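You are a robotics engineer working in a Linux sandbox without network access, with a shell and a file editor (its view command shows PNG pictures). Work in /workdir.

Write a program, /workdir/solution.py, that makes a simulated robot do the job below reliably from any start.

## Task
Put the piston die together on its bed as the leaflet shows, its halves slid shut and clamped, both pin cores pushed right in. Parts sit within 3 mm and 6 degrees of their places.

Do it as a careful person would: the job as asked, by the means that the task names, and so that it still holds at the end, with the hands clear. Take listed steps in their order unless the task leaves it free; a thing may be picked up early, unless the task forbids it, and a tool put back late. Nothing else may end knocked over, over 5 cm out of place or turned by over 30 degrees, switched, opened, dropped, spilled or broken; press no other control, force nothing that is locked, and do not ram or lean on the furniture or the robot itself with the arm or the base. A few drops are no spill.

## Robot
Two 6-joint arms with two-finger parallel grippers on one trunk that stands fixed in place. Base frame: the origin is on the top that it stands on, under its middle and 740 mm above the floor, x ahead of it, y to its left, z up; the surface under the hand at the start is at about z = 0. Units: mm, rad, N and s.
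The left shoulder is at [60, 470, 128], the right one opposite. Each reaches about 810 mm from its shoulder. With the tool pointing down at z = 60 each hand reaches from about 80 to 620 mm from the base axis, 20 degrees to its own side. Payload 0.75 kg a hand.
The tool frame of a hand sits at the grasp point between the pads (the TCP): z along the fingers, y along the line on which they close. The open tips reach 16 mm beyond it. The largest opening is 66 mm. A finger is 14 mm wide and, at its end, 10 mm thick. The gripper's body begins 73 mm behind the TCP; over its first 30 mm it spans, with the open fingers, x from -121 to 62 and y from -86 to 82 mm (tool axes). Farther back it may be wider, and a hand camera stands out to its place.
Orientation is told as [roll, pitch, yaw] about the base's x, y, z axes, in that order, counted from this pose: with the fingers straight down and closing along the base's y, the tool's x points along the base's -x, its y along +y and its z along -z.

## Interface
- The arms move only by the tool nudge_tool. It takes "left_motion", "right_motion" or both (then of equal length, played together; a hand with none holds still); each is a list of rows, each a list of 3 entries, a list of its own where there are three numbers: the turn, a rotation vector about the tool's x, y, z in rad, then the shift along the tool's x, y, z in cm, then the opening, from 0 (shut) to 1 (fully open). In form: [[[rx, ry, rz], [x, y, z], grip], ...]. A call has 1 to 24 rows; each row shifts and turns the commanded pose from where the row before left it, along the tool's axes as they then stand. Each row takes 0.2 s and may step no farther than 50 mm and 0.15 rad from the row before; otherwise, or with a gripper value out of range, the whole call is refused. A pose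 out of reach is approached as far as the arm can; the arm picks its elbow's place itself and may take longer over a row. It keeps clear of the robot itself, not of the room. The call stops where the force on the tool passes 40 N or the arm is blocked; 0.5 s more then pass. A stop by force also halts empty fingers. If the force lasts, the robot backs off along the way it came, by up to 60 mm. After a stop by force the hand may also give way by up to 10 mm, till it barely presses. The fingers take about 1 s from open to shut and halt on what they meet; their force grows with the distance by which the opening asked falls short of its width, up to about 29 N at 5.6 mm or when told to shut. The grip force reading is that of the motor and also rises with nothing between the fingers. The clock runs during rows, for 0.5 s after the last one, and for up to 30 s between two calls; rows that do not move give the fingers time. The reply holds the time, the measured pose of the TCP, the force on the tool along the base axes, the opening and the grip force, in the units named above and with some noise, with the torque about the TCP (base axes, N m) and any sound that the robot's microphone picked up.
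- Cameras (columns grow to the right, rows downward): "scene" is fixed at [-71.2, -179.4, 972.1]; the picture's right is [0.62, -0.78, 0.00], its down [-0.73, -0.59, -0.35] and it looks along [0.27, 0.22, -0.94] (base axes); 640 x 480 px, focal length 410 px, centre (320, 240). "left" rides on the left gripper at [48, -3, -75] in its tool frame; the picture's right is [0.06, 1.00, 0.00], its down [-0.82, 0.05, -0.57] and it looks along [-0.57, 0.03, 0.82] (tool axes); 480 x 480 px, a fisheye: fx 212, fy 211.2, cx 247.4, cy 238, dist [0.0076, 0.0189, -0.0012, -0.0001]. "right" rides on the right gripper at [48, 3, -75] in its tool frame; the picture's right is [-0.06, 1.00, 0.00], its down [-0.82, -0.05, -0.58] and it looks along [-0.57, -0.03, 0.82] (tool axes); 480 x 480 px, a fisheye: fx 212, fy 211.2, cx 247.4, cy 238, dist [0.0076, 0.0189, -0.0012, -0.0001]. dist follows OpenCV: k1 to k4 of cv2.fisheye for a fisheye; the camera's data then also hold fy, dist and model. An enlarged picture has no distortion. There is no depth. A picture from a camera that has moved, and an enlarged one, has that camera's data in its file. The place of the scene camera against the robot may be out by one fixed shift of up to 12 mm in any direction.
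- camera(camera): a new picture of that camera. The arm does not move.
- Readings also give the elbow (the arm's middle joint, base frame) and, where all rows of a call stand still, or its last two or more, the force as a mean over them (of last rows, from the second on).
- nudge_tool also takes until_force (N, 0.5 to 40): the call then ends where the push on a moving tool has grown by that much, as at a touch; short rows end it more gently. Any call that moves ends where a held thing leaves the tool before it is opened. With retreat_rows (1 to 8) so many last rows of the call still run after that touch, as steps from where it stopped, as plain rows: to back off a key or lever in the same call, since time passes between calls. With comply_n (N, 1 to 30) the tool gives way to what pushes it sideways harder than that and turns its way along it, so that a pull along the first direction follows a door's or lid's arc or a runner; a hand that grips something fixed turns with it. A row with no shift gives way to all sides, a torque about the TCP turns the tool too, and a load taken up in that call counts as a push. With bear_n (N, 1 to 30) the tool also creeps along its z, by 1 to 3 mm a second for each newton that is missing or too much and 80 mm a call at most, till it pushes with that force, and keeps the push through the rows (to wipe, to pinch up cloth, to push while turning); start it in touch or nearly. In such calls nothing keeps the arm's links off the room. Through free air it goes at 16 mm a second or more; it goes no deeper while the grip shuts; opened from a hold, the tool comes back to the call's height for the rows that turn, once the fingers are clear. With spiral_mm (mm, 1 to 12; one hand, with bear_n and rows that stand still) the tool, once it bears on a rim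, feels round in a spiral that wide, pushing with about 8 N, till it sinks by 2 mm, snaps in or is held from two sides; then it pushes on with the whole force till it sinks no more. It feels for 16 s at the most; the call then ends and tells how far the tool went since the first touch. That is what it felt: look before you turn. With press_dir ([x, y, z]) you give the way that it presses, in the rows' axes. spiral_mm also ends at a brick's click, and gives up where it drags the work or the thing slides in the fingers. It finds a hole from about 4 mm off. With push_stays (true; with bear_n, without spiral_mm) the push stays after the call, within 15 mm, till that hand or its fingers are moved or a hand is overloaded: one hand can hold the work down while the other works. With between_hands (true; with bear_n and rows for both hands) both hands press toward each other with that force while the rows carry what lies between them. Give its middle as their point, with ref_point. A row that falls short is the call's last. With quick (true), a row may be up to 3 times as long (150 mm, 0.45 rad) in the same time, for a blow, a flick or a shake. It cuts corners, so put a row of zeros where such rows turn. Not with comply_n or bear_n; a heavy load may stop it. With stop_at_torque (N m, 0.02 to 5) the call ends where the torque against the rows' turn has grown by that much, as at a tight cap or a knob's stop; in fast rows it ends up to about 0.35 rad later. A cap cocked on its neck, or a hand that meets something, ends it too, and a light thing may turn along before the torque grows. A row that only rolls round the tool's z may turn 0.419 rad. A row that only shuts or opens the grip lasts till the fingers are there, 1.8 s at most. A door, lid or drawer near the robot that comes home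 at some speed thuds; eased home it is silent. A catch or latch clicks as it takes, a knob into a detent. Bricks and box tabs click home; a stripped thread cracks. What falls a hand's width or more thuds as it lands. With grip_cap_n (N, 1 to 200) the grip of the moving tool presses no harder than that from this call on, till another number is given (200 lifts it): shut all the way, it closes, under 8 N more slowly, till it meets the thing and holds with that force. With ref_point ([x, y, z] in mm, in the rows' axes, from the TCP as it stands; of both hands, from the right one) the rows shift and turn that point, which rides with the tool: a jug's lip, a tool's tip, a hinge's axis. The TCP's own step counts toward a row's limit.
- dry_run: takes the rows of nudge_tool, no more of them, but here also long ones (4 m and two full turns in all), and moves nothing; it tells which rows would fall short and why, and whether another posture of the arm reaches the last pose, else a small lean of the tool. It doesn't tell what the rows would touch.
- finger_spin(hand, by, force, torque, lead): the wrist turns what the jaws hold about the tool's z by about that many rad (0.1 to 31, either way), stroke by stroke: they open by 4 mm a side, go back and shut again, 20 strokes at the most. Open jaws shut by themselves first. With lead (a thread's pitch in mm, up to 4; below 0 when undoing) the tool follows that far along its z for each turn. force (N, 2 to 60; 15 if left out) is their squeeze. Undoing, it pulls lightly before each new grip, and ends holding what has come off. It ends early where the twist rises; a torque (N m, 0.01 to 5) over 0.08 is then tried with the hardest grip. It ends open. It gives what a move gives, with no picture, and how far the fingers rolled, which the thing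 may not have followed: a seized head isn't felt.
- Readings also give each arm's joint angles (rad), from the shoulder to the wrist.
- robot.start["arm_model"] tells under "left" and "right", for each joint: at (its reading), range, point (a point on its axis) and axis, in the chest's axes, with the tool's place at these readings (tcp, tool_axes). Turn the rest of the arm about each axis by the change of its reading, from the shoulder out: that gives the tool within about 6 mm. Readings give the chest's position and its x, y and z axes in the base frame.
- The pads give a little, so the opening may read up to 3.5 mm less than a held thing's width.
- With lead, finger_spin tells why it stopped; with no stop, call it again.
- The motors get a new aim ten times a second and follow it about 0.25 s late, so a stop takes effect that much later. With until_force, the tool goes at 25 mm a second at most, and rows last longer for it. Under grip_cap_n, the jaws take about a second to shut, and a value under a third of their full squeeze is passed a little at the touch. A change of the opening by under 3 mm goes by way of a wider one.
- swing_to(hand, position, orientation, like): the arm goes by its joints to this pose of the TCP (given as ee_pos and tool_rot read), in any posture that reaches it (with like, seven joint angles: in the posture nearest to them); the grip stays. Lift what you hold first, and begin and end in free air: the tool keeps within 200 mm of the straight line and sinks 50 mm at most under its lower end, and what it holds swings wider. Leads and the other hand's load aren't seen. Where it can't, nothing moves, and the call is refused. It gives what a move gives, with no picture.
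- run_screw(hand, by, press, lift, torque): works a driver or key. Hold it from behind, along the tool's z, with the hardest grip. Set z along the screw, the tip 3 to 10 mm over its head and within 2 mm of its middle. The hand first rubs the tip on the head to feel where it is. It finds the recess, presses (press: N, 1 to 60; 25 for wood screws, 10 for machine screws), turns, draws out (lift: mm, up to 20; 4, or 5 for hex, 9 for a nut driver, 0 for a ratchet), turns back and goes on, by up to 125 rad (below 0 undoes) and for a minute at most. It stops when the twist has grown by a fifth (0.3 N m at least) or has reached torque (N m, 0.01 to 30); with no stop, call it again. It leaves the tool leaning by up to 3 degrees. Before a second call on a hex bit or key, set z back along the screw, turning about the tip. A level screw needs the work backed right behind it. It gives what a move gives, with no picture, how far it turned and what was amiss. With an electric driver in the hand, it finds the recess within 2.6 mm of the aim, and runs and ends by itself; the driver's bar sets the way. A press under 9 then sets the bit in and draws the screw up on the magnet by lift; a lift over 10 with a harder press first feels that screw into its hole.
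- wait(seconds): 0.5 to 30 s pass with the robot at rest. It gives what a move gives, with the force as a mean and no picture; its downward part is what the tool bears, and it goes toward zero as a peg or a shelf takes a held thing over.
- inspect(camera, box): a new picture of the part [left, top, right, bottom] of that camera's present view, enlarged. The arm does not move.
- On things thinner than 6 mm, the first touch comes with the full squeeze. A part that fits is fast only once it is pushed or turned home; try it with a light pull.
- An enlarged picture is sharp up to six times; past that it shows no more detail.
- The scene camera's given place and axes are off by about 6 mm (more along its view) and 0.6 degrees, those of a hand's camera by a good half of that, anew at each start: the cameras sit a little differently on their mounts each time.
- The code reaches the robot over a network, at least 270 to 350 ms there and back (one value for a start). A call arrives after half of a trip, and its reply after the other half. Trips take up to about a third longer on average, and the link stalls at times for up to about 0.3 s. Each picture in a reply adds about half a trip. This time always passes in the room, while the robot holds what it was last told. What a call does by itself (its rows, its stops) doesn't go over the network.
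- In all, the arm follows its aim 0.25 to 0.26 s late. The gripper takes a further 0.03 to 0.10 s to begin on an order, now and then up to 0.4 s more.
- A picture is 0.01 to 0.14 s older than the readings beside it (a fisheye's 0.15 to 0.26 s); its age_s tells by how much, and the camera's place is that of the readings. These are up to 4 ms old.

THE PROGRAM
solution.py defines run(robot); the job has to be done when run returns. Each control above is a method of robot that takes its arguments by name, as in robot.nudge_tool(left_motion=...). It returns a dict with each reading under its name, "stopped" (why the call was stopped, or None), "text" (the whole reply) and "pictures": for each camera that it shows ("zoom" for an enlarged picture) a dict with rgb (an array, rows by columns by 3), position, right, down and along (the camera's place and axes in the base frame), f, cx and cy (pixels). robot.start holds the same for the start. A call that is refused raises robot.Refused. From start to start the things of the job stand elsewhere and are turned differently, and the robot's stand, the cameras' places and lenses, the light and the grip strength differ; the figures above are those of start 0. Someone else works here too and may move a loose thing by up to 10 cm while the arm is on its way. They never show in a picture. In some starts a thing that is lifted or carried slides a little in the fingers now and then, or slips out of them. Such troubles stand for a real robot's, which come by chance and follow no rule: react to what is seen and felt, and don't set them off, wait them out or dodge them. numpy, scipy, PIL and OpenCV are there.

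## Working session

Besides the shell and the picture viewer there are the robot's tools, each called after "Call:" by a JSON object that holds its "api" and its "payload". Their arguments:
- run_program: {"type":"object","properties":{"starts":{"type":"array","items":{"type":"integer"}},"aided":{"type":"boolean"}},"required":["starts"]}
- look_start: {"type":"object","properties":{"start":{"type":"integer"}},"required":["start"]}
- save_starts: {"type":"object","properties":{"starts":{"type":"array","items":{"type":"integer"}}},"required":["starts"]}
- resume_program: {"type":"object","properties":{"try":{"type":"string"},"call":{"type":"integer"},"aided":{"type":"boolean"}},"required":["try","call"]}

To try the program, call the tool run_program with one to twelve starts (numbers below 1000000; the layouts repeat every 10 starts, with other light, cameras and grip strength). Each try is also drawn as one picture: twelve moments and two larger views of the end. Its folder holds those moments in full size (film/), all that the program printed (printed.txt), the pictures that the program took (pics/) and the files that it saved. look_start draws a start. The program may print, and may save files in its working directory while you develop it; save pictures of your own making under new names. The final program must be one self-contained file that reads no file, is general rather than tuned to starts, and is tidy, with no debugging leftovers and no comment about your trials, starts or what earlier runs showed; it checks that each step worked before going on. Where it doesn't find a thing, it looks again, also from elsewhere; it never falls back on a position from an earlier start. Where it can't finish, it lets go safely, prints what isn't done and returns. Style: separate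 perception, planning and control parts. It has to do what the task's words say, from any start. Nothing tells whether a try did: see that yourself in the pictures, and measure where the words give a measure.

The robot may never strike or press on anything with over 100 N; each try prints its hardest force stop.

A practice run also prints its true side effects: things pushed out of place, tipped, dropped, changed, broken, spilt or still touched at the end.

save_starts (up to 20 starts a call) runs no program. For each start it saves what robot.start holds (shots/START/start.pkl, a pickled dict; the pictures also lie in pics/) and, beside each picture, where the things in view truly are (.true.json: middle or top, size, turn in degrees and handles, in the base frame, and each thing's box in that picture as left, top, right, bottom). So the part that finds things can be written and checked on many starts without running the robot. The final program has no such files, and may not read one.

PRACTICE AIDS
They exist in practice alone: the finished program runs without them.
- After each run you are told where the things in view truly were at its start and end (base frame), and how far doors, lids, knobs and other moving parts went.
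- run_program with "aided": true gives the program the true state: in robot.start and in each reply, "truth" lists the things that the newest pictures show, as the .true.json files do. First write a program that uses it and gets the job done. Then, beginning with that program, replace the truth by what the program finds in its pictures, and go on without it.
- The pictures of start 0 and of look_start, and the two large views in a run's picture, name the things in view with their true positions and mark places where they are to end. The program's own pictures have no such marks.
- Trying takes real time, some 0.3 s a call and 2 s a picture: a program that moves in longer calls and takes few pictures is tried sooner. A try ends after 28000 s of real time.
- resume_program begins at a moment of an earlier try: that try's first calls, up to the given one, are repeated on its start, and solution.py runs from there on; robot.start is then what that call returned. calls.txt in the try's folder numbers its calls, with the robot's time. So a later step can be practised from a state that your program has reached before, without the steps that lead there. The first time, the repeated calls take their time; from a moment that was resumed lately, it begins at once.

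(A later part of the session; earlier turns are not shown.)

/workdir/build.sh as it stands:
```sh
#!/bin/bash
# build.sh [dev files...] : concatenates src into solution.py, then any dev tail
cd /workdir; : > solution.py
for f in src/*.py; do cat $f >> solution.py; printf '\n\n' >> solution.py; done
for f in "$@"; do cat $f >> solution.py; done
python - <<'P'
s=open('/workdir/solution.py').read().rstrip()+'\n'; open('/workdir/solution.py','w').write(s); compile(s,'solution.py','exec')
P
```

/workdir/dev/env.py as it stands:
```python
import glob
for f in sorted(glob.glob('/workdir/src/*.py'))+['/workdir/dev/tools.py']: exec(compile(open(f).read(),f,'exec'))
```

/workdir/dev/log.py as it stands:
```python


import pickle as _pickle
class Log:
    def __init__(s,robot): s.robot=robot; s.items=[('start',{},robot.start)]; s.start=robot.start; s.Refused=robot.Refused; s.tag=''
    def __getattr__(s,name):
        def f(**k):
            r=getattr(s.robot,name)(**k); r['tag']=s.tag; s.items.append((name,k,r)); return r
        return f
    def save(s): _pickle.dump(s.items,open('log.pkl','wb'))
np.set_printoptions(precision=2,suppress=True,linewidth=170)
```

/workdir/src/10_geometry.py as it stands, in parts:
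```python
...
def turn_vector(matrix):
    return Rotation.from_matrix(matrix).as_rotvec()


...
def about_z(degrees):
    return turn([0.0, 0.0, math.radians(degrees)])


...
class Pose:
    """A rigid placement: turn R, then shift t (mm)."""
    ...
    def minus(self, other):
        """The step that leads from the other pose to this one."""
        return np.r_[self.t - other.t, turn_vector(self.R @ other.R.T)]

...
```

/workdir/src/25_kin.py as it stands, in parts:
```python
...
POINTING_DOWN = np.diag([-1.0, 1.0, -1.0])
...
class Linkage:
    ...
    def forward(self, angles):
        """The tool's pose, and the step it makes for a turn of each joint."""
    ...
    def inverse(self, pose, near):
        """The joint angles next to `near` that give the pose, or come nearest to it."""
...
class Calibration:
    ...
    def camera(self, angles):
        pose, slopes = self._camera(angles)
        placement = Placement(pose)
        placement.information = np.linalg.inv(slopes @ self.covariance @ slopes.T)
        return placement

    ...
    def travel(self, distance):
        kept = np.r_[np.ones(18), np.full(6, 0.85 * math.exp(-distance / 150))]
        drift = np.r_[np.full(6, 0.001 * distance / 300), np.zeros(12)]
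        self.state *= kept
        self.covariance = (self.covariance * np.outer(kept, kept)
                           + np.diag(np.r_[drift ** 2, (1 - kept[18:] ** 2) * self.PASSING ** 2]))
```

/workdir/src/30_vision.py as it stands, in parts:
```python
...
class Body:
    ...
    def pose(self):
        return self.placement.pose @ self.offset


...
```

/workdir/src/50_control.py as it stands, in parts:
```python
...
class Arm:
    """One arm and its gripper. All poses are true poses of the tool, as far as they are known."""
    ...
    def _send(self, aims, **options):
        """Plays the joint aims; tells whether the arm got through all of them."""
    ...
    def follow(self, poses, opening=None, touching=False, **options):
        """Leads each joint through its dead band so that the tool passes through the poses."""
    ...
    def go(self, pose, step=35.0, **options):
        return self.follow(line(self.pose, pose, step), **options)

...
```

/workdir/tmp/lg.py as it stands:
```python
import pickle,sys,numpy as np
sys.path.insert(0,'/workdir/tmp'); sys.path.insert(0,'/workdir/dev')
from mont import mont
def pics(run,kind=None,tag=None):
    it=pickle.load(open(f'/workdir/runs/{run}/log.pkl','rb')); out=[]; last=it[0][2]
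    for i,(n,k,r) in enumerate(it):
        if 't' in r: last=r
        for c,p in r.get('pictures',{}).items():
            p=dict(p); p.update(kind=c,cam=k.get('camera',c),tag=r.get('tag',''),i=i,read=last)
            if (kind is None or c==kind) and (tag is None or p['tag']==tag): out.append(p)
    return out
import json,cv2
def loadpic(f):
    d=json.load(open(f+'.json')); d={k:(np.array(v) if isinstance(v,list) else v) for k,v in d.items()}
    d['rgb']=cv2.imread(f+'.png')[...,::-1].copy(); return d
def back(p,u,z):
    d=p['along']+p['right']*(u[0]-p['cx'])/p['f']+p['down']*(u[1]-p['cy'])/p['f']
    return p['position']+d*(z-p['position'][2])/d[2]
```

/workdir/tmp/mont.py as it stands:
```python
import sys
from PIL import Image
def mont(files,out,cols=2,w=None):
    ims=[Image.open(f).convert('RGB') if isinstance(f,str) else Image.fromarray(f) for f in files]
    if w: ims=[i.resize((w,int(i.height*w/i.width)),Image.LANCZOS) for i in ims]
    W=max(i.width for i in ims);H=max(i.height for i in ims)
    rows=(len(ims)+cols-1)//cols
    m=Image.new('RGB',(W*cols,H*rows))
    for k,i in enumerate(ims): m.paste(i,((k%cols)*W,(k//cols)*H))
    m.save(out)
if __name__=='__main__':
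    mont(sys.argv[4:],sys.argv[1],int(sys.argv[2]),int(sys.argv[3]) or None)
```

```bash
cd /workdir && cat dev/tools.py; cat tmp/t9.py; cat tmp/t11.py
```

```text
import sys,glob,inspect as _i
sys.path.insert(0,'/workdir/tmp')
from lg import pics,loadpic,mont
np.set_printoptions(precision=2,suppress=True,linewidth=170)
def campose(d):
    R=np.array([d['right'],d['down'],d['along']]).T; u,_,v=np.linalg.svd(R); return Pose(d['position'],u@v)
def overlay(ps,scale=1,crop=None):
    im=np.ascontiguousarray(cv2.resize(ps.picture.rgb,None,fx=scale,fy=scale,interpolation=cv2.INTER_CUBIC))
    hit=((ps.trust>0.1)&(np.abs(ps.misses())<1.3)).any(1) if hasattr(ps,'trust') and len(ps) else np.zeros(len(ps),bool)
    for u,h in zip(ps.pixels(),hit):
        x,y=np.rint((u+.5)*scale-.5).astype(int); im[max(y,0):y+(2 if scale>1 else 1),max(x,0):x+(2 if scale>1 else 1)]=(0,255,0) if h else (255,0,255)
    if crop: im=im[crop[1]*scale:crop[3]*scale,crop[0]*scale:crop[2]*scale]
    return im
def aim(picture,camera,bodies,reach):
    ps=EdgePoints(picture,camera,bodies); sh=best_shift(ps,reach); c=ps.pixels().mean(0)
    a,b=picture.rays([c,c+sh]); camera.pose=Pose(camera.pose.t,camera.pose.R@turn(np.cross(b,a))); return sh
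class Shape:
    def __init__(s,fn,free=None,fixed=(),**kw):
        s.fn=fn; s.p={k:float(v.default) for k,v in _i.signature(fn).parameters.items()}; s.p.update(kw); s.p0=dict(s.p)
        s.free=[k for k in (free if free is not None else s.p) if k not in fixed]; s.users=[]; s.build()
    def build(s):
        s.mesh=Mesh(s.fn(**s.p))
        for b in s.users: b.mesh=s.mesh
    def body(s,pl,**k): b=Body(s.mesh,pl,**k); s.users.append(b); return b
def shapefit(views,shapes,reaches=(6,4,3,3),spacing=4,sig=2.0):
    for reach in reaches:
        sets=[EdgePoints(*v,spacing) for v in views]; sets=[p for p in sets if len(p)]
        for p in sets: p.search(reach)
        D={}
        for s in shapes:
            for k in s.free:
                m=Mesh(s.fn(**{**s.p,k:s.p[k]+.002}))
                D[s,k]=(m.points-s.mesh.points)/.002 if m.points.shape==s.mesh.points.shape else print('topology',k) or s.mesh.points*0
        keys=list(D); delta=np.zeros(len(keys)); dl=[]
        for p in sets:
            d=np.zeros((len(keys),len(p),3))
            for j,(s,k) in enumerate(keys):
                for n,b in enumerate(p.bodies):
                    if b in s.users:
                        o=p.owner==n; e=s.mesh.edges[p.edge[o]]; f=p.fraction[o][:,None]; d[j,o]=D[s,k][e[:,0]]*(1-f)+D[s,k][e[:,1]]*f
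            dl.append(d)
        for blur in np.geomspace(reach/2,max(.8,reach/8),5):
            terms=[(p.slopes(),*p.pull(blur)) for p in sets]
            free=list({pl:None for sl,_,_ in terms for pl in sl}); n=6*len(free); N=n+len(keys); A=np.zeros((N,N)); v=np.zeros(N)
            for p,d,(sl,w,way) in zip(sets,dl,terms):
                J=np.zeros((len(p),N))
                for pl,b in sl.items(): i=free.index(pl)*6; J[:,i:i+6]=b
                seen=p.in_camera(); here=p.picture.project(seen)
                g=np.stack([((p.picture.project(seen+.01*a)-here)*p.normal).sum(1) for a in np.eye(3)],1)*100@p.camera.pose.R.T
                for m in np.unique(p.owner): g[p.owner==m]=g[p.owner==m]@p.bodies[m].pose.R
                J[:,n:]=(d*g).sum(2).T; w=w/max(blur,1)**2
                A+=J.T@(J*w[:,None]); v+=J.T@(w*way)
            for i,pl in enumerate(free): A[6*i:6*i+6,6*i:6*i+6]+=pl.information; v[6*i:6*i+6]+=pl.information@pl.prior.minus(pl.pose)
            for j,(s,k) in enumerate(keys): A[n+j,n+j]+=sig**-2; v[n+j]+=(s.p0[k]-s.p[k]-delta[j])/sig**2
            C=np.linalg.inv(A); st=C@v
            for i,pl in enumerate(free): pl.pose=pl.pose.stepped(st[6*i:6*i+6])
            delta+=st[n:]
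            for p,d in zip(sets,dl): p.local=p.local+np.einsum('j,jnk->nk',st[n:],d)
        for j,(s,k) in enumerate(keys): s.p[k]+=delta[j]
        for s in shapes: s.build()
    sd=np.sqrt(np.diag(C))[n:]
    for s in shapes: print(s.fn.__name__,', '.join(f'{k}={s.p[k]:.2f}'+('?' if sd[j]>.25 else '') for j,(t,k) in enumerate(keys) if t is s))
    return sets
def mosaic(run,scale=5):
    Z=pics(run,'zoom','mosaic'); S=[p for p in pics(run,'scene')][-1]
    im=cv2.resize(S['rgb'],None,fx=scale,fy=scale,interpolation=cv2.INTER_CUBIC)
    for z in Z:
        x0=int(round(S['cx']*scale-z['cx'])); y0=int(round(S['cy']*scale-z['cy'])); im[y0:y0+480,x0:x0+640]=z['rgb']
    d=dict(S); d.update(rgb=im,f=Z[0]['f'],cx=S['cx']*scale,cy=S['cy']*scale); return d
def crop(d,P,half,cam=None,out=480):
    pc=Picture({**d,'rgb':d['rgb'][:8,:8]}); cam=cam or campose(d); q=cam.inverse(np.array([P],float)); u=pc.project(q)[0]; h=half*d['f']/q[0,2]
    s=out/(2*h); M=np.array([[s,0,-s*(u[0]-h)],[0,s,-s*(u[1]-h)]]); return cv2.warpAffine(d['rgb'],M,(out,out),flags=cv2.INTER_CUBIC)
def gam(im,g=.6): return (255*(im/255.)**g).astype(np.uint8)
def tool(s,h): return Pose(s[h+'_ee_pos'],Rotation.from_euler('xyz',s[h+'_tool_rot']).as_matrix()@np.diag([-1.,1,-1]))
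def fingers(FS,gap,pl,matched=True):
    out=[]
    for m in (Pose(),MIRROR):
        o=m@Pose([0,gap/2,0]); out+=[FS.body(pl,offset=o,matched=matched),Body(KN,pl,False,o)]
    return out+[Body(PALM,pl,False)]
exec(open('dev/env.py').read()); exec(open('dev/truth.py').read())
data=[]; ims=[]
for st in range(20,30):
    run=f'008_start{st}'; S=pickle.load(open(f'runs/{run}/log.pkl','rb'))[0][2]
    W=[Body(MESH[n],Placement(p)) for n,p in true_poses(st)]
    for h in ('left','right'):
        C=Calibration(S,h)
        for p in pics(run,h):
            if p['i']==0: continue
            pc=Picture(p); q=C.linkage.inverse(read_camera(p)@C.mount.inverse,np.array(p['read'][h+'_joint angles'])[C.linkage.moving]); C.travel(200)
            cam=C.camera(q); bodies=W+grip_bodies(p['read'][h+'_finger_gap'],cam,C.mount.inverse)
            aim(pc,cam,bodies,35); ps=fit([(pc,cam,bodies)],(16,10,5,3),4)[0]; s=ps.support(); d=cam.pose.minus(cam.prior)
            print(st,h,s,d[:3],np.degrees(d[3:]))
            if s[0]>.6*s[1]: C.learn(q,cam)
            u=np.stack(np.meshgrid(np.arange(0,480,2),np.arange(0,480,2)),-1).reshape(-1,2); rays=pc.rays(u)@cam.pose.R.T
            depth,own,nrm,mat=cast(bodies,cam.pose.t,rays); g=cam.pose.t+rays*(-cam.pose.t[2]/np.minimum(rays[:,2],-1e-3))[:,None]
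            data.append(dict(st=st,h=h,rgb=p['rgb'],own=own.reshape(240,240),mat=mat.reshape(240,240),nz=nrm[:,2].reshape(240,240),g=g.reshape(240,240,3),ok=pc.shows(u,8).reshape(240,240),n=len(W),cam=(cam.pose.t,cam.pose.R),s=s))
            if st==20: im=overlay(ps); m=cv2.resize((own>=len(W)).reshape(240,240).astype(np.uint8),(480,480)); im[cv2.Canny(m*255,50,50)>0]=(0,255,255); ims.append(gam(im,.7))
pickle.dump(data,open('tmp/colours.pkl','wb')); mont(ims,'tmp/a.png',3)
exec(open('dev/env.py').read()); exec(open('dev/truth.py').read())
import time
D=pickle.load(open('tmp/colours.pkl','rb')); k=0
for st in range(20,30):
    run=f'008_start{st}'; S=pickle.load(open(f'runs/{run}/log.pkl','rb'))[0][2]; V={}
    for h in ('left','right'):
        C=Calibration(S,h); V[h]=[]
        for p in pics(run,h):
            if p['i']==0: continue
            d=D[k]; k+=1; cam=Placement(Pose(*d['cam']))
            if d['s'][0]>.6*d['s'][1]: V[h].append(View(Picture(p),cam,grip_bodies(p['read'][h+'_finger_gap'],cam,C.mount.inverse)))
    if str(st) not in sys.argv[1:]: continue
    TP=true_poses(st); known=[]
    for h,names in (('left',['bed','core rack','pin rack','left half','clamp','ring insert']),('right',['dowel rack','pin rack','right half','crown die','foam filter','pouring cup','feeder sleeve'])):
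        for n in names:
            if not V[h]: continue
            t=time.time(); K=KINDS[n]; cs=candidates(V[h],K,turns_of(K,span=48 if n in('bed','leaflet') else 360),known,count=3); t1=time.time()-t; out=''
            for pose in cs:
                pl=Placement(pose,GUESSED); e,c=judge(V[h],K.whole,pl,known)
                err=min([(np.linalg.norm(pl.pose.t-p.t),wrap(pl.pose.yaw-p.yaw,360/max(1,K.repeats))) for m,p in TP if m==n]+[(999,0)])
                out+=f' | e{e:.2f} c{c:.2f} '+(f'OK({err[0]:.1f},{err[1]:.0f})' if err[0]<4 else f'@{pl.pose.t[0]:.0f},{pl.pose.t[1]:.0f},{pl.pose.yaw:.0f}')
            known+=[Body(K.whole,Placement(p),False) for m,p in TP if m==n and n!='pin rack']
            print(st,n.ljust(13),f'{t1:.1f}s {time.time()-t-t1:.1f}s',out)
```

View /workdir/start0/pics/000_scene.png

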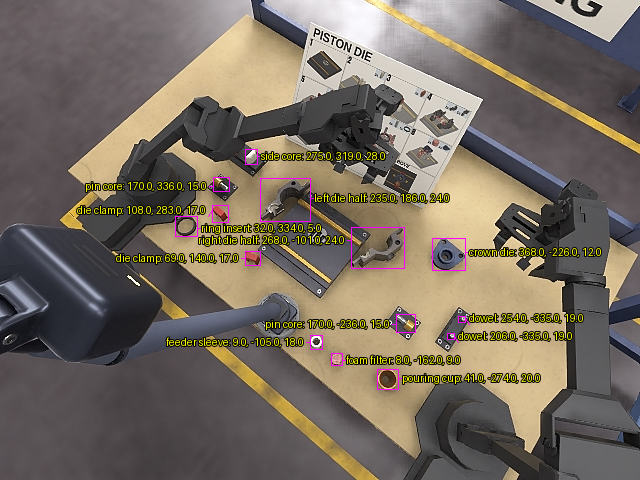

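```bash
cd /workdir && ls runs runs/008_start20 runs/008_start20/pics runs/005_start9 | head -120; cat shots/0/pics/000_scene.true.json | head -c 3500; cat tmp/lg.py
```

```text
runs:
002_start1
003_start11
004_start11
005_start9
006_start1
006_start12
006_start3
006_start7
007_start1
007_start12
008_start20
008_start21
008_start22
008_start23
008_start24
008_start25
008_start26
008_start27
008_start28
008_start29

runs/005_start9:
calls.txt
film
film.png
log.pkl
pics
printed.txt
solution.py

runs/008_start20:
calls.txt
film
film.png
log.pkl
pics
printed.txt
solution.py

runs/008_start20/pics:
000_left.json
000_left.png
000_right.json
000_right.png
000_scene.json
000_scene.png
002_left.json
002_left.png
005_left.json
005_left.png
007_left.json
007_left.png
011_right.json
011_right.png
014_right.json
014_right.png
016_right.json
016_right.png
{"time_s": 0.0, "things": [{"name": "side core", "centre": [275.0, 421.0, 28.0], "size": [11.0, 36.0, 46.0], "yaw": 90.0, "tilt": 0, "foot_top_z": [5.0, 51.0]}, {"name": "side core", "centre": [275.0, 319.0, 28.0], "size": [11.0, 36.0, 46.0], "yaw": -90.0, "tilt": 0, "foot_top_z": [5.0, 51.0], "box": [245, 149, 257, 164]}, {"name": "wedge core", "centre": [275.0, 370.0, 28.0], "size": [12.0, 38.0, 46.0], "yaw": -90.0, "tilt": 0, "foot_top_z": [5.0, 51.0]}, {"name": "left die half", "centre": [235.0, 186.0, 24.0], "size": [44.0, 150.0, 48.0], "yaw": -103.0, "tilt": 0, "foot_top_z": [0.0, 48.0], "box": [260, 178, 310, 221]}, {"name": "die clamp", "centre": [69.0, 140.0, 17.0], "size": [30.0, 16.0, 34.0], "yaw": -73.0, "tilt": 0, "foot_top_z": [0.0, 34.0], "box": [245, 251, 260, 265]}, {"name": "pin core", "centre": [170.0, 336.0, 15.0], "size": [22.0, 22.0, 44.0], "yaw": 0.0, "tilt": 90, "foot_top_z": [4.0, 26.0], "box": [213, 177, 229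, 191]}, {"name": "dowel", "centre": [206.0, -335.0, 19.0], "size": [10.0, 10.0, 30.0], "yaw": -90.0, "tilt": 0, "foot_top_z": [4.0, 34.0], "box": [447, 333, 454, 339]}, {"name": "right die half", "centre": [268.0, -101.0, 24.0], "size": [44.0, 150.0, 48.0], "yaw": -106.0, "tilt": 0, "foot_top_z": [0.0, 48.0], "box": [351, 227, 404, 268]}, {"name": "die clamp", "centre": [108.0, 283.0, 17.0], "size": [30.0, 16.0, 34.0], "yaw": -94.0, "tilt": 0, "foot_top_z": [0.0, 34.0], "box": [212, 205, 228, 222]}, {"name": "pin core", "centre": [170.0, -236.0, 15.0], "size": [22.0, 22.0, 44.0], "yaw": 180.0, "tilt": 90, "foot_top_z": [4.0, 26.0], "box": [396, 314, 415, 332]}, {"name": "dowel", "centre": [254.0, -335.0, 19.0], "size": [10.0, 10.0, 30.0], "yaw": -90.0, "tilt": 0, "foot_top_z": [4.0, 34.0], "box": [458, 316, 465, 322]}, {"name": "ring insert", "centre": [32.0, 334.0, 5.0], "size": [52.0, 52.0, 10.0], "yaw": -81.0, "tilt": 0, "foot_top_z": [0.0, 10.0], "box": [175, 216, 197, 236]}, {"name": "crown die", "centre": [368.0, -226.0, 12.0], "size": [73.0, 70.0, 24.0], "yaw": -96.0, "tilt": 0, "foot_top_z": [0.0, 24.0], "box": [432, 238, 465, 270]}, {"name": "feeder sleeve", "centre": [9.0, -105.0, 18.0], "size": [26.0, 26.0, 36.0], "yaw": -66.0, "tilt": 0, "foot_top_z": [0.0, 36.0], "box": [310, 335, 322, 349]}, {"name": "foam filter", "centre": [8.0, -162.0, 9.0], "size": [24.0, 24.0, 17.0], "yaw": -98.0, "tilt": 0, "foot_top_z": [0.0, 17.0], "box": [331, 353, 342, 365]}, {"name": "pouring cup", "centre": [41.0, -274.0, 20.0], "size": [42.0, 42.0, 40.0], "yaw": -121.0, "tilt": 0, "foot_top_z": [0.0, 40.0], "box": [377, 369, 398, 389]}]}import pickle,sys,numpy as np
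sys.path.insert(0,'/workdir/tmp'); sys.path.insert(0,'/workdir/dev')
from mont import mont
def pics(run,kind=None,tag=None):
    it=pickle.load(open(f'/workdir/runs/{run}/log.pkl','rb')); out=[]; last=it[0][2]
    for i,(n,k,r) in enumerate(it):
        if 't' in r: last=r
        for c,p in r.get('pictures',{}).items():
            p=dict(p); p.update(kind=c,cam=k.get('camera',c),tag=r.get('tag',''),i=i,read=last)
            if (kind is None or c==kind) and (tag is None or p['tag']==tag): out.append(p)
    return out
import json,cv2
def loadpic(f):
    d=json.load(open(f+'.json')); d={k:(np.array(v) if isinstance(v,list) else v) for k,v in d.items()}
    d['rgb']=cv2.imread(f+'.png')[...,::-1].copy(); return d
def back(p,u,z):
    d=p['along']+p['right']*(u[0]-p['cx'])/p['f']+p['down']*(u[1]-p['cy'])/p['f']
    return p['position']+d*(z-p['position'][2])/d[2]
```

```bash
cd /workdir && ls tmp pics | head -80; cat runs/008_start20/calls.txt | cut -c1-200; python - <<'P'
import pickle
it=pickle.load(open('runs/008_start20/log.pkl','rb'))
print(it[1][2]['text'])
print({k:v for k,v in it[2][2].items() if k!='pictures'})
print({k:v for k,v in it[2][2]['pictures']['left'].items() if k!='rgb'})
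S=it[0][2]
print(S.keys()); print(S['arm_model']['left'])
P
```

```text
pics:

tmp:
a.png
b.png
c.png
cam1.pkl
cam12.pkl
cam3.pkl
cam7.pkl
colours.pkl
err9.pkl
exp1.pkl
feat.pkl
lg.py
m0.png
m1.png
m2.png
m3.png
m4.png
mont.py
ov.pkl
ov1.npy
ov12.npy
ov3.npy
ov7.npy
shapes.pkl
t1.py
t10.py
t11.py
t12.py
t2.py
t3.py
t4.py
t5.py
t6.py
t7.py
t8.py
t9.py
1 2.1 s nudge_tool
2 2.5 s camera
3 5.1 s nudge_tool
4 5.5 s camera
5 9.0 s nudge_tool
6 9.3 s camera
7 13.6 s nudge_tool
8 16.1 s nudge_tool
9 16.4 s camera
10 19.0 s nudge_tool
11 19.3 s camera
12 22.8 s nudge_tool
13 23.1 s camera
14 27.3 s nudge_tool
t: 2.1
left_ee_pos: [215.9, 150.6, 216.4]
left_tool_rot: [-0.003, -0.01, -0.346]
left_contact_force: [2.0, -4.0, 1.9]
left_wrist_torque: [0.09, 0.09, 0.02]
left_finger_gap: 65.7
left_grasp_force: 0.1
left_joint angles: [1.119, -0.019, 0.0, 1.634, -0.003, 1.518, 0.773]
left_elbow: [83.3, 422.7, 428.7]
right_ee_pos: [341.3, -240.1, 264.4]
right_tool_rot: [-0.009, 0.01, 0.002]
right_contact_force: [-0.2, 0.3, 0.7]
right_wrist_torque: [0.0, 0.02, 0.02]
right_finger_gap: 66.0
right_grasp_force: 0.1
right_joint angles: [0.686, 0.03, 0.0, 1.414, 0.0, 1.712, 0.682]
right_elbow: [113.0, -425.2, 425.8]
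left joints allow a turn about the tool's z of: [3.84, -2.269]
chest position: [0.1, 0.0, 128.0]
chest axes: [[1.0, 0.0, 0.0], [0.0, 1.0, 0.0], [0.0, 0.0, 1.0]]
{'stopped': None, 'text': 'taken', 'taken': '', 'tag': ('survey', 'left')}
{'position': array([169.2, 164.1, 289.5]), 'right': array([ 0.2815,  0.9595, -0.0057]), 'down': array([ 0.7804, -0.2254,  0.5832]), 'along': array([ 0.5582, -0.1686, -0.8123]), 'f': 212.0, 'cx': 247.4, 'cy': 238.0, 'fy': 211.2, 'dist': array([ 0.0076,  0.0189, -0.0012, -0.0001]), 'model': 'fisheye', 'age_s': 0.227}
dict_keys(['stopped', 'text', 't', 'left_ee_pos', 'left_tool_rot', 'left_contact_force', 'left_wrist_torque', 'left_finger_gap', 'left_grasp_force', 'left_joint angles', 'left_elbow', 'right_ee_pos', 'right_tool_rot', 'right_contact_force', 'right_wrist_torque', 'right_finger_gap', 'right_grasp_force', 'right_joint angles', 'right_elbow', 'chest position', 'chest axes', 'pictures', 'arm_model'])
{'at': [1.10462, 0.60807, 0.0, 0.70372, 0.00052, 1.84813, 1.09764], 'range': [[-3.05433, 3.05433], [-1.81514, 1.22173], [0.0, 0.0], [0.03491, 3.10669], [-3.05433, 3.05433], [-1.8326, 2.19911], [-3.05433, 3.05433]], 'point': [[60.0, 470.0, -48.0], [60.0, 470.0, 0.0], [60.0, 470.0, 0.0], [159.0, 273.2, 212.2], [245.9, 100.5, 263.5], [289.3, 14.2, 289.1], [288.4, 15.9, 184.4]], 'axis': [[0.0, 0.0, -1.0], [0.8933, 0.4495, 0.0], [0.0, 0.0, 0.0], [0.8933, 0.4495, 0.0], [-0.4345, 0.8635, -0.2561], [0.8934, 0.4493, -0.0005], [0.0087, -0.0161, 0.9998]], 'slides': [False, False, False, False, False, False, False], 'tcp': [287.7, 17.4, 89.4], 'tool_axes': [[-0.9999, 0.0062, 0.008], [0.0064, 0.9999, 0.0161], [-0.0079, 0.0161, -0.9998]]}
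```

```bash
cd /workdir && python - <<'P'
import sys; sys.path.insert(0,'tmp')
from lg import *
ims=[p['rgb'] for p in pics('008_start20') if p['i']>0]
mont(ims,'tmp/a.png',3)
P
```

```text
(no output)
```

View /workdir/tmp/a.png

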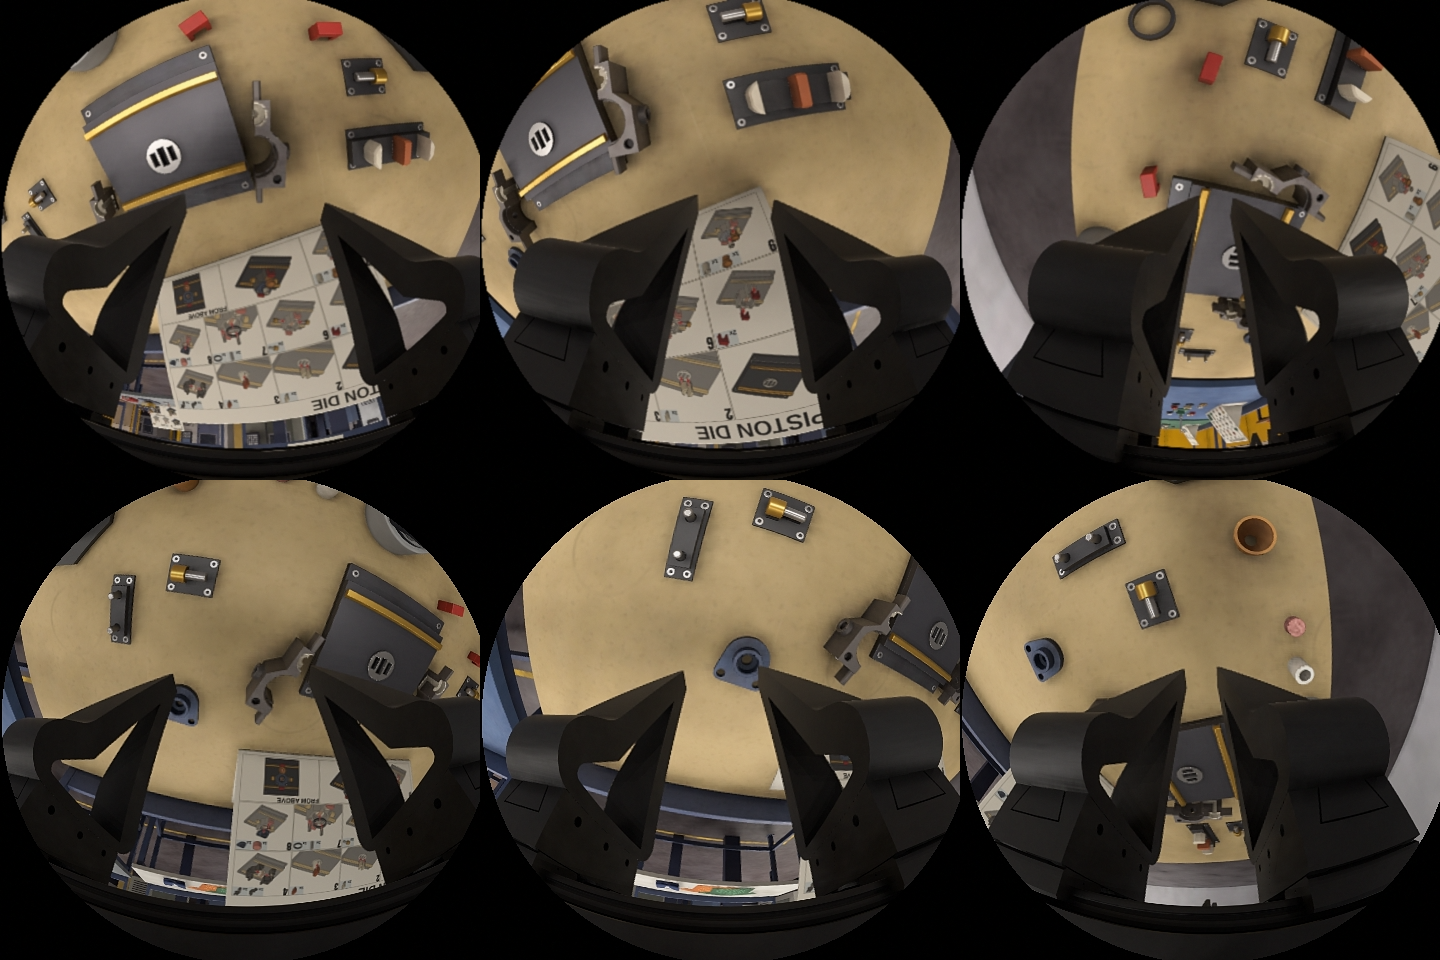

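```bash
cd /workdir && python - <<'P'
import pickle,glob
for f in glob.glob('runs/*/log.pkl'):
    it=pickle.load(open(f,'rb')); n=0
    for i,(name,k,r) in enumerate(it):
        if name=='inspect' and k['camera']!='scene' and n<2:
            n+=1; p=r['pictures']['zoom']; print(f,k,p['rgb'].shape,{a:b for a,b in p.items() if a!='rgb'})
        if name=='dry_run' and n<2: n+=1; print(f,r)
P
cat > dev/exp3.py <<'P'
np.set_printoptions(precision=2,suppress=True,linewidth=170)
def down(x,y,z,yaw=0): return Pose([x,y,z],about_z(yaw)@POINTING_DOWN)
def run(robot):
    robot=Log(robot)
    try:
        a=Arm(robot,'right')
        a.travel(down(200,-200,170),170)
        p=robot.camera(camera='right')['pictures']['right']; print({a:b for a,b in p.items() if a!='rgb'})
        for box in ([127,100,367,340],[160,100,320,260],[160,100,320,220]):
            p=robot.inspect(camera='right',box=box)['pictures']['zoom']; print(p['rgb'].shape,{a:b for a,b in p.items() if a!='rgb'})
        for P in (down(70,-37,60),down(70,-37,170),down(9,-105,40,90),down(9,-105,40,-90),down(200,-250,40),down(600,300,40)):
            s=a.linkage.forward(a.aim)[0].inverse@P
            r=robot.dry_run(right_motion=[[turn_vector(s.R).tolist(),(s.t/10).tolist(),0.5],[[0,0,0],[0,0,1],0.5]]); print(r)
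        rng=np.random.default_rng(0)
        for k in range(6):
            P=down(*(np.array([220,-100,120])+rng.normal(size=3)*[20,20,5]),rng.normal()*20); a.go(P); out=''
            for j in range(4):
                e=a.pose.minus(P); out+=f'{e[:3]} {np.degrees(np.linalg.norm(e[3:])):.2f} | '; a.follow([P,P])
            print(out)
        print(a.friction.width*1000,a.friction.middle*1000)
    finally: robot.save()
P
./build.sh dev/log.py dev/exp3.py
```

```text
runs/005_start9/log.pkl {'camera': 'left', 'box': [196, 192, 296, 292]} (480, 480, 3) {'position': array([115. ,  -7.3, 152.2]), 'right': array([-0.0555,  0.9983,  0.0171]), 'down': array([0.8181, 0.0356, 0.574 ]), 'along': array([ 0.5725,  0.0459, -0.8186]), 'f': 975.5, 'cx': 246.8, 'cy': 220.1, 'age_s': 0.203}
runs/005_start9/log.pkl {'camera': 'left', 'box': [197, 192, 297, 292]} (480, 480, 3) {'position': array([159. ,  81.8, 153. ]), 'right': array([0.8334, 0.5527, 0.0084]), 'down': array([ 0.451 , -0.6888,  0.5675]), 'along': array([ 0.3195, -0.4692, -0.8233]), 'f': 975.5, 'cx': 241.9, 'cy': 220.1, 'age_s': 0.19}
runs/006_start12/log.pkl {'camera': 'right', 'box': [124, 53, 384, 313]} (480, 480, 3) {'position': array([ 201.5, -209.5,  128.5]), 'right': array([-0.9985,  0.0508,  0.0214]), 'down': array([0.0395, 0.3887, 0.9206]), 'along': array([ 0.0384,  0.9199, -0.3901]), 'f': 245.5, 'cx': 223.0, 'cy': 361.6, 'age_s': 0.171}
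runs/006_start12/log.pkl {'camera': 'right', 'box': [226, 133, 326, 233]} (480, 480, 3) {'position': array([ 160.4, -209.2,  122.9]), 'right': array([-0.9983,  0.05  ,  0.0275]), 'down': array([0.0453, 0.4014, 0.9148]), 'along': array([ 0.0347,  0.9145, -0.4029]), 'f': 881.6, 'cx': 101.4, 'cy': 500.8, 'age_s': 0.182}
runs/006_start7/log.pkl {'camera': 'right', 'box': [121, 60, 381, 320]} (480, 480, 3) {'position': array([ 199.2, -211. ,  124.1]), 'right': array([-0.9985,  0.0516,  0.0223]), 'down': array([0.0411, 0.3992, 0.916 ]), 'along': array([ 0.0384,  0.9154, -0.4007]), 'f': 253.0, 'cx': 230.7, 'cy': 346.7, 'age_s': 0.204}
runs/006_start7/log.pkl {'camera': 'right', 'box': [226, 141, 326, 241]} (480, 480, 3) {'position': array([ 160. , -211.4,  119.3]), 'right': array([-0.9984,  0.0513,  0.0253]), 'down': array([0.0441, 0.4104, 0.9108]), 'along': array([ 0.0364,  0.9104, -0.412 ]), 'f': 900.3, 'cx': 100.6, 'cy': 466.4, 'age_s': 0.214}
runs/006_start3/log.pkl {'camera': 'right', 'box': [124, 56, 384, 316]} (480, 480, 3) {'position': array([ 201.3, -209.5,  125.1]), 'right': array([-0.9986,  0.0487,  0.0223]), 'down': array([0.0396, 0.3891, 0.9204]), 'along': array([ 0.0361,  0.9199, -0.3905]), 'f': 248.5, 'cx': 223.0, 'cy': 355.6, 'age_s': 0.209}
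runs/006_start3/log.pkl {'camera': 'right', 'box': [227, 137, 327, 237]} (480, 480, 3) {'position': array([ 161.3, -211.8,  120.7]), 'right': array([-0.9984,  0.0494,  0.0266]), 'down': array([0.0442, 0.4011, 0.915 ]), 'along': array([ 0.0346,  0.9147, -0.4027]), 'f': 890.3, 'cx': 96.1, 'cy': 484.1, 'age_s': 0.221}
runs/006_start1/log.pkl {'camera': 'right', 'box': [120, 62, 380, 322]} (480, 480, 3) {'position': array([ 197.1, -211. ,  126.1]), 'right': array([-0.9988,  0.0446,  0.0183]), 'down': array([0.0346, 0.4019, 0.9151]), 'along': array([ 0.0335,  0.9146, -0.4029]), 'f': 255.1, 'cx': 233.2, 'cy': 342.3, 'age_s': 0.188}
runs/006_start1/log.pkl {'camera': 'right', 'box': [223, 143, 323, 243]} (480, 480, 3) {'position': array([ 156.7, -212.4,  120.7]), 'right': array([-0.9987,  0.0447,  0.0235]), 'down': array([0.0399, 0.4149, 0.909 ]), 'along': array([ 0.0309,  0.9088, -0.4161]), 'f': 908.4, 'cx': 114.6, 'cy': 457.6, 'age_s': 0.172}
```

Call:
{"api": "run_program", "payload": {"starts": [9]}}

```text
start 9: the program ran to its end; ended at 49 s after 41 calls; force stops 0; side effects: none; picture: runs/009_start9/film.png
truly, at the start (base frame, mm): side core middle [275.0, 371.0, 28.0], turned 90.0 degrees; side core middle [275.0, 269.0, 28.0], turned -90.0 degrees; wedge core middle [275.0, 320.0, 28.0], turned -90.0 degrees; left die half middle [181.0, 186.0, 24.0], turned -81.0 degrees; die clamp middle [11.0, 130.0, 17.0], turned -71.0 degrees; pin core middle [170.0, 286.0, 15.0], turned 0.0 degrees; dowel middle [206.0, -385.0, 19.0], turned -90.0 degrees; right die half middle [211.0, -169.0, 24.0], turned -81.0 degrees; die clamp middle [89.0, 276.0, 17.0], turned -67.0 degrees; pin core middle [170.0, -286.0, 15.0], turned 180.0 degrees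; dowel middle [254.0, -385.0, 19.0], turned -90.0 degrees; ring insert middle [14.0, 276.0, 5.0], turned -119.0 degrees; crown die middle [316.0, -291.0, 12.0], turned -115.0 degrees; feeder sleeve middle [70.0, -37.0, 18.0], turned -101.0 degrees; foam filter middle [75.0, -228.0, 9.0], turned -90.0 degrees; pouring cup middle [11.0, -238.0, 20.0], turned -77.0 degrees
truly, at the end (base frame, mm): side core middle [275.0, 371.0, 28.0], turned 90.0 degrees; side core middle [275.0, 269.0, 28.0], turned -90.0 degrees; wedge core middle [275.0, 320.0, 28.0], turned -90.0 degrees; left die half middle [181.0, 186.0, 24.0], turned -81.0 degrees; die clamp middle [11.0, 130.0, 17.0], turned -71.0 degrees; pin core middle [170.0, 286.0, 15.0], turned 0.0 degrees; dowel middle [206.0, -385.0, 19.0], turned -90.0 degrees; right die half middle [211.0, -169.0, 24.0], turned -81.0 degrees; die clamp middle [89.0, 276.0, 17.0], turned -67.0 degrees; pin core middle [170.0, -286.0, 15.0], turned 180.0 degrees; dowel middle [254.0, -385.0, 19.0], turned -90.0 degrees; ring insert middle [14.0, 276.0, 5.0], turned -119.0 degrees; crown die middle [316.0, -291.0, 12.0], turned -115.0 degrees; feeder sleeve middle [70.0, -37.0, 18.0], turned -101.0 degrees; foam filter middle [75.0, -228.0, 9.0], turned -90.0 degrees; pouring cup middle [11.0, -238.0, 20.0], turned -77.0 degrees
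 -0.04,  0.58]), 'along': array([ 0.57, -0.05, -0.82]), 'f': 517.2, 'cx': 264.5, 'cy': 471.7, 'age_s': 0.253}
{'stopped': None, 'text': 'every row is in reach', 'every row is in reach': '', 'pictures': {}, 'tag': ''}
{'stopped': None, 'text': 'every row is in reach', 'every row is in reach': '', 'pictures': {}, 'tag': ''}
{'stopped': None, 'text': "right hand would fall short: row 1, 2 (row 1: the arm would meet the robot's body; short by 10.0 mm and 0.07 rad; no clear posture reaches the last pose from here; it does with the tool turned by [0.0, 0.262, 0.0] rad about the base axes)", 'right hand would fall short': "row 1, 2 (row 1: the arm would meet the robot's body; short by 10.0 mm and 0.07 rad; no clear posture reaches the last pose from here; it does with the tool turned by [0.0, 0.262, 0.0] rad about the base axes)", 'pictures': {}, 'tag': ''}
{'stopped': None, 'text': 'right hand would fall short: row 1, 2 (row 1: joint 6 at its end (1 is at the shoulder); short by 26.0 mm and 0.157 rad; another posture of the arm reaches the last pose)', 'right hand would fall short': 'row 1, 2 (row 1: joint 6 at its end (1 is at the shoulder); short by 26.0 mm and 0.157 rad; another posture of the arm reaches the last pose)', 'pictures': {}, 'tag': ''}
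{'stopped': None, 'text': 'every row is in reach', 'every row is in reach': '', 'pictures': {}, 'tag': ''}
{'stopped': None, 'text': 'right hand would fall short: row 1, 2 (row 1: the arm would meet the other arm; short by 557.0 mm and 0.017 rad; no clear posture reaches the last pose from here)', 'right hand would fall short': 'row 1, 2 (row 1: the arm would meet the other arm; short by 557.0 mm and 0.017 rad; no clear posture reaches the last pose from here)', 'pictures': {}, 'tag': ''}
[ 1.09 -0.06  1.  ] 0.40 | [-0.61 -0.06 -1.3 ] 0.15 | [-0.51 -0.96  2.  ] 0.32 | [-0.11  0.04  1.2 ] 0.09 | 
[ 9.51 -6.23 -0.22] 6.08 | [11.21 -4.03 -0.52] 4.85 | [11.11 -5.43 -0.42] 3.67 | [10.11 -4.53 -0.12] 3.36 | 
[-36.03  17.01   0.32] 16.89 | [-0.43 -1.29  0.52] 0.28 | [0.57 1.61 1.72] 0.71 | [-0.43  0.81 -1.18] 0.32 | 
[ 0.1  -0.12 -0.87] 0.32 | [ 0.2  -0.02 -0.77] 0.30 | [ 0.   -0.42  0.93] 0.48 | [-0.8   0.48 -1.07] 0.20 | 
[ 1.78 -2.07  0.44] 1.66 | [ 2.59 -0.47  0.64] 1.55 | [ 2.08 -1.17  0.64] 1.15 | [ 2.28 -0.77  0.74] 0.98 | 
[ 0.27 -2.43  1.63] 0.75 | [2.07 0.07 1.63] 1.20 | [ 1.87 -0.33  1.43] 1.20 | [ 1.47 -1.13  0.83] 0.58 | 
[ 4.25 10.26  6.1   2.03  3.66  6.94] [  34.69    5.34   -1.23   19.04   -5.37 -109.68]
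```

```bash
cd /workdir; cat runs/009_start9/printed.txt | cut -c1-700
```

```text
{'position': array([ 153.2, -196.1,  240.6]), 'right': array([ 0.06,  1.  , -0.01]), 'down': array([ 0.82, -0.04,  0.58]), 'along': array([ 0.57, -0.04, -0.82]), 'f': 212.0, 'cx': 247.4, 'cy': 238.0, 'fy': 211.2, 'dist': array([ 0.01,  0.02, -0.  , -0.  ]), 'model': 'fisheye', 'age_s': 0.223}
(480, 480, 3) {'position': array([ 153.2, -196.2,  240.5]), 'right': array([ 0.06,  1.  , -0.01]), 'down': array([ 0.82, -0.04,  0.58]), 'along': array([ 0.57, -0.04, -0.82]), 'f': 320.9, 'cx': 240.9, 'cy': 283.9, 'age_s': 0.252}
(480, 480, 3) {'position': array([ 153.1, -196.2,  240.4]), 'right': array([ 0.06,  1.  , -0.01]), 'down': array([ 0.82, -0.04,  0.58]), 'along': array([ 0.57, -0.04, -0.82]), 'f': 517.2, 'cx': 264.5, 'cy': 421.0, 'age_s': 0.251}
(480, 480, 3) {'position': array([ 153.1, -196.2,  240.3]), 'right': array([ 0.06,  1.  , -0.01]), 'down': array([ 0.82, -0.04,  0.58]), 'along': array([ 0.57, -0.05, -0.82]), 'f': 517.2, 'cx': 264.5, 'cy': 471.7, 'age_s': 0.253}
{'stopped': None, 'text': 'every row is in reach', 'every row is in reach': '', 'pictures': {}, 'tag': ''}
{'stopped': None, 'text': 'every row is in reach', 'every row is in reach': '', 'pictures': {}, 'tag': ''}
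{'stopped': None, 'text': "right hand would fall short: row 1, 2 (row 1: the arm would meet the robot's body; short by 10.0 mm and 0.07 rad; no clear posture reaches the last pose from here; it does with the tool turned by [0.0, 0.262, 0.0] rad about the base axes)", 'right hand would fall short': "row 1, 2 (row 1: the arm would meet the robot's body; short by 10.0 mm and 0.07 rad; no clear posture reaches the last pose from here; it does with the tool turned by [0.0, 0.262, 0.0] rad about the base axes)", 'pictures': {}, 'tag': ''}
{'stopped': None, 'text': 'right hand would fall short: row 1, 2 (row 1: joint 6 at its end (1 is at the shoulder); short by 26.0 mm and 0.157 rad; another posture of the arm reaches the last pose)', 'right hand would fall short': 'row 1, 2 (row 1: joint 6 at its end (1 is at the shoulder); short by 26.0 mm and 0.157 rad; another posture of the arm reaches the last pose)', 'pictures': {}, 'tag': ''}
{'stopped': None, 'text': 'every row is in reach', 'every row is in reach': '', 'pictures': {}, 'tag': ''}
{'stopped': None, 'text': 'right hand would fall short: row 1, 2 (row 1: the arm would meet the other arm; short by 557.0 mm and 0.017 rad; no clear posture reaches the last pose from here)', 'right hand would fall short': 'row 1, 2 (row 1: the arm would meet the other arm; short by 557.0 mm and 0.017 rad; no clear posture reaches the last pose from here)', 'pictures': {}, 'tag': ''}
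[ 1.09 -0.06  1.  ] 0.40 | [-0.61 -0.06 -1.3 ] 0.15 | [-0.51 -0.96  2.  ] 0.32 | [-0.11  0.04  1.2 ] 0.09 | 
[ 9.51 -6.23 -0.22] 6.08 | [11.21 -4.03 -0.52] 4.85 | [11.11 -5.43 -0.42] 3.67 | [10.11 -4.53 -0.12] 3.36 | 
[-36.03  17.01   0.32] 16.89 | [-0.43 -1.29  0.52] 0.28 | [0.57 1.61 1.72] 0.71 | [-0.43  0.81 -1.18] 0.32 | 
[ 0.1  -0.12 -0.87] 0.32 | [ 0.2  -0.02 -0.77] 0.30 | [ 0.   -0.42  0.93] 0.48 | [-0.8   0.48 -1.07] 0.20 | 
[ 1.78 -2.07  0.44] 1.66 | [ 2.59 -0.47  0.64] 1.55 | [ 2.08 -1.17  0.64] 1.15 | [ 2.28 -0.77  0.74] 0.98 | 
[ 0.27 -2.43  1.63] 0.75 | [2.07 0.07 1.63] 1.20 | [ 1.87 -0.33  1.43] 1.20 | [ 1.47 -1.13  0.83] 0.58 | 
[ 4.25 10.26  6.1   2.03  3.66  6.94] [  34.69    5.34   -1.23   19.04   -5.37 -109.68]
```

```bash
cd /workdir && python - <<'P'
import pickle,numpy as np
it=pickle.load(open('runs/009_start9/log.pkl','rb'))
print(it[0][2]['left_ee_pos'])
for i,(n,k,r) in enumerate(it):
    if n=='nudge_tool':
        extra=[l for l in r['text'].split('\n') if not l.startswith(('t:','left_','right_','chest','right joints'))]
        print(i,len(k['right_motion']),r['t'],r['right_ee_pos'],r['right_tool_rot'],r['right_contact_force'],r['stopped'],extra)
P
```

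```text
[288.3, -0.7, 217.4]
1 9 2.6 [201.0, -200.1, 166.6] [-0.014, 0.0, 0.0] [0.0, 0.0, 1.5] None []
12 4 8.9 [223.6, -102.7, 124.2] [0.0, -0.007, 0.037] [-0.8, -3.4, -0.6] None []
13 2 10.2 [221.9, -102.7, 121.9] [-0.002, 0.0, 0.035] [0.2, 0.2, 1.9] None []
14 2 11.5 [222.0, -103.6, 125.2] [0.004, -0.002, 0.04] [0.5, 1.7, -2.1] None []
15 2 12.8 [222.4, -102.6, 124.4] [0.0, 0.0, 0.035] [-1.8, -4.4, -0.5] None []
16 2 14.1 [222.1, -103.1, 121.3] [-0.002, 0.001, 0.035] [0.2, 0.8, 2.2] None []
17 3 15.6 [218.8, -99.0, 126.3] [-0.009, 0.007, 0.225] [1.0, -9.4, -2.0] None []
18 2 16.9 [220.5, -96.8, 126.0] [-0.002, -0.003, 0.246] [3.4, -11.8, -1.6] None []
19 2 18.1 [220.4, -98.2, 126.1] [-0.007, -0.004, 0.267] [7.5, -6.6, 0.3] None []
20 2 19.4 [219.4, -97.3, 126.4] [-0.002, 0.0, 0.272] [7.3, -15.0, -3.5] None []
21 2 20.7 [219.0, -96.9, 126.8] [0.0, 0.002, 0.278] [8.0, -13.4, -2.8] None []
22 3 22.1 [169.9, -108.3, 117.2] [0.008, -0.005, 0.309] [2.0, 4.9, 0.6] None []
23 4 23.9 [205.5, -126.6, 117.4] [-0.002, 0.0, 0.01] [1.2, 4.1, -0.9] None []
24 2 25.2 [206.5, -123.7, 118.6] [0.003, -0.003, 0.026] [-2.1, -2.9, 0.5] None []
25 2 26.4 [205.5, -124.5, 115.7] [0.005, 0.002, 0.016] [1.6, 4.7, 0.5] None []
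26 2 27.7 [208.0, -126.8, 116.8] [-0.005, -0.002, 0.003] [1.0, 1.0, -1.6] None []
27 3 29.2 [173.6, -104.5, 112.9] [0.0, 0.003, -0.251] [-0.9, -3.6, -0.8] None []
28 2 30.6 [173.7, -104.4, 113.0] [0.002, 0.002, -0.26] [-0.3, -2.5, -0.2] None []
29 2 31.9 [173.5, -104.8, 114.7] [-0.005, -0.005, -0.251] [-1.5, -3.2, -0.9] None []
30 2 33.1 [172.7, -103.9, 112.7] [0.001, 0.002, -0.253] [-0.7, 0.2, -0.1] None []
31 2 34.5 [173.8, -105.1, 113.3] [-0.002, 0.0, -0.26] [0.4, -0.2, -1.8] None []
32 6 36.7 [210.9, -108.4, 122.5] [0.0, 0.0, 0.335] [-2.6, -6.3, -2.2] None []
33 2 38.1 [211.7, -106.8, 122.7] [-0.002, 0.0, 0.337] [-2.1, -8.2, -1.1] None []
34 2 39.4 [211.2, -107.5, 122.7] [0.002, 0.0, 0.344] [3.7, 0.6, 0.5] None []
35 2 40.7 [211.4, -107.1, 122.8] [0.002, 0.0, 0.347] [-1.2, -8.3, 0.3] None []
36 2 42.0 [212.9, -107.7, 122.1] [-0.005, -0.005, 0.35] [1.5, -5.8, 3.0] None []
37 2 43.4 [217.7, -75.1, 118.3] [0.0, -0.003, 0.11] [-2.3, -14.4, 3.4] None []
38 2 44.7 [219.5, -72.6, 118.3] [-0.003, 0.0, 0.102] [-2.9, -16.6, 4.4] None []
39 2 46.0 [219.3, -73.0, 118.1] [-0.003, 0.0, 0.102] [2.3, -7.2, 4.4] None []
40 2 47.2 [218.9, -73.8, 117.5] [0.002, -0.002, 0.113] [2.5, -6.2, 3.9] None []
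41 2 48.5 [218.6, -73.7, 117.4] [0.003, -0.002, 0.115] [-0.9, -13.1, 5.7] None []
```

```bash
cd /workdir && cat > dev/exp3.py <<'P'
np.set_printoptions(precision=2,suppress=True,linewidth=170)
def down(x,y,z,yaw=0): return Pose([x,y,z],about_z(yaw)@POINTING_DOWN)
def run(robot):
    robot=Log(robot); rec=[]
    try:
        b=Arm(robot,'left'); b.travel(down(260,400,220),220)
        a=Arm(robot,'right')
        a.travel(down(200,-30,130,10),200)
        W=np.array([2.3,14,8,3.5,4.5,2.7])/1000; q0=a.aim.copy()
        def send(tag,aims):
            a._send(aims); rec.append((tag,np.array(aims),a.angles.copy(),robot.items[-1][2]))
        for s in list(np.arange(0,2.1,.25))+list(np.arange(1.75,-2.1,-.25))+list(np.arange(-1.75,2.1,.25)):
            send('ramp',[q0+s*W]*1)
        rng=np.random.default_rng(1)
        for k in range(12):
            c=q0+rng.normal(size=6)*.004
            send('dither',[c+W*s*(-1)**i for i,s in enumerate(np.linspace(1.8,.3,16))]+[c])
        for k in range(12):
            c=q0+rng.normal(size=6)*.004
            send('onesided',[c-W-.006,c-W-.006,c+W-.004,c+W-.002,c+W-.0005,c+W])
        for k in range(12):
            c=q0+rng.normal(size=6)*.004
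            send('dither2',[c+W*s*(-1)**i for i,s in enumerate(np.linspace(1.5,.5,8)) for _ in (0,1)]+[c])
    finally: robot.save(); _pickle.dump((q0,rec),open('rec.pkl','wb'))
P
./build.sh dev/log.py dev/exp3.py
```

```text
(no output)
```

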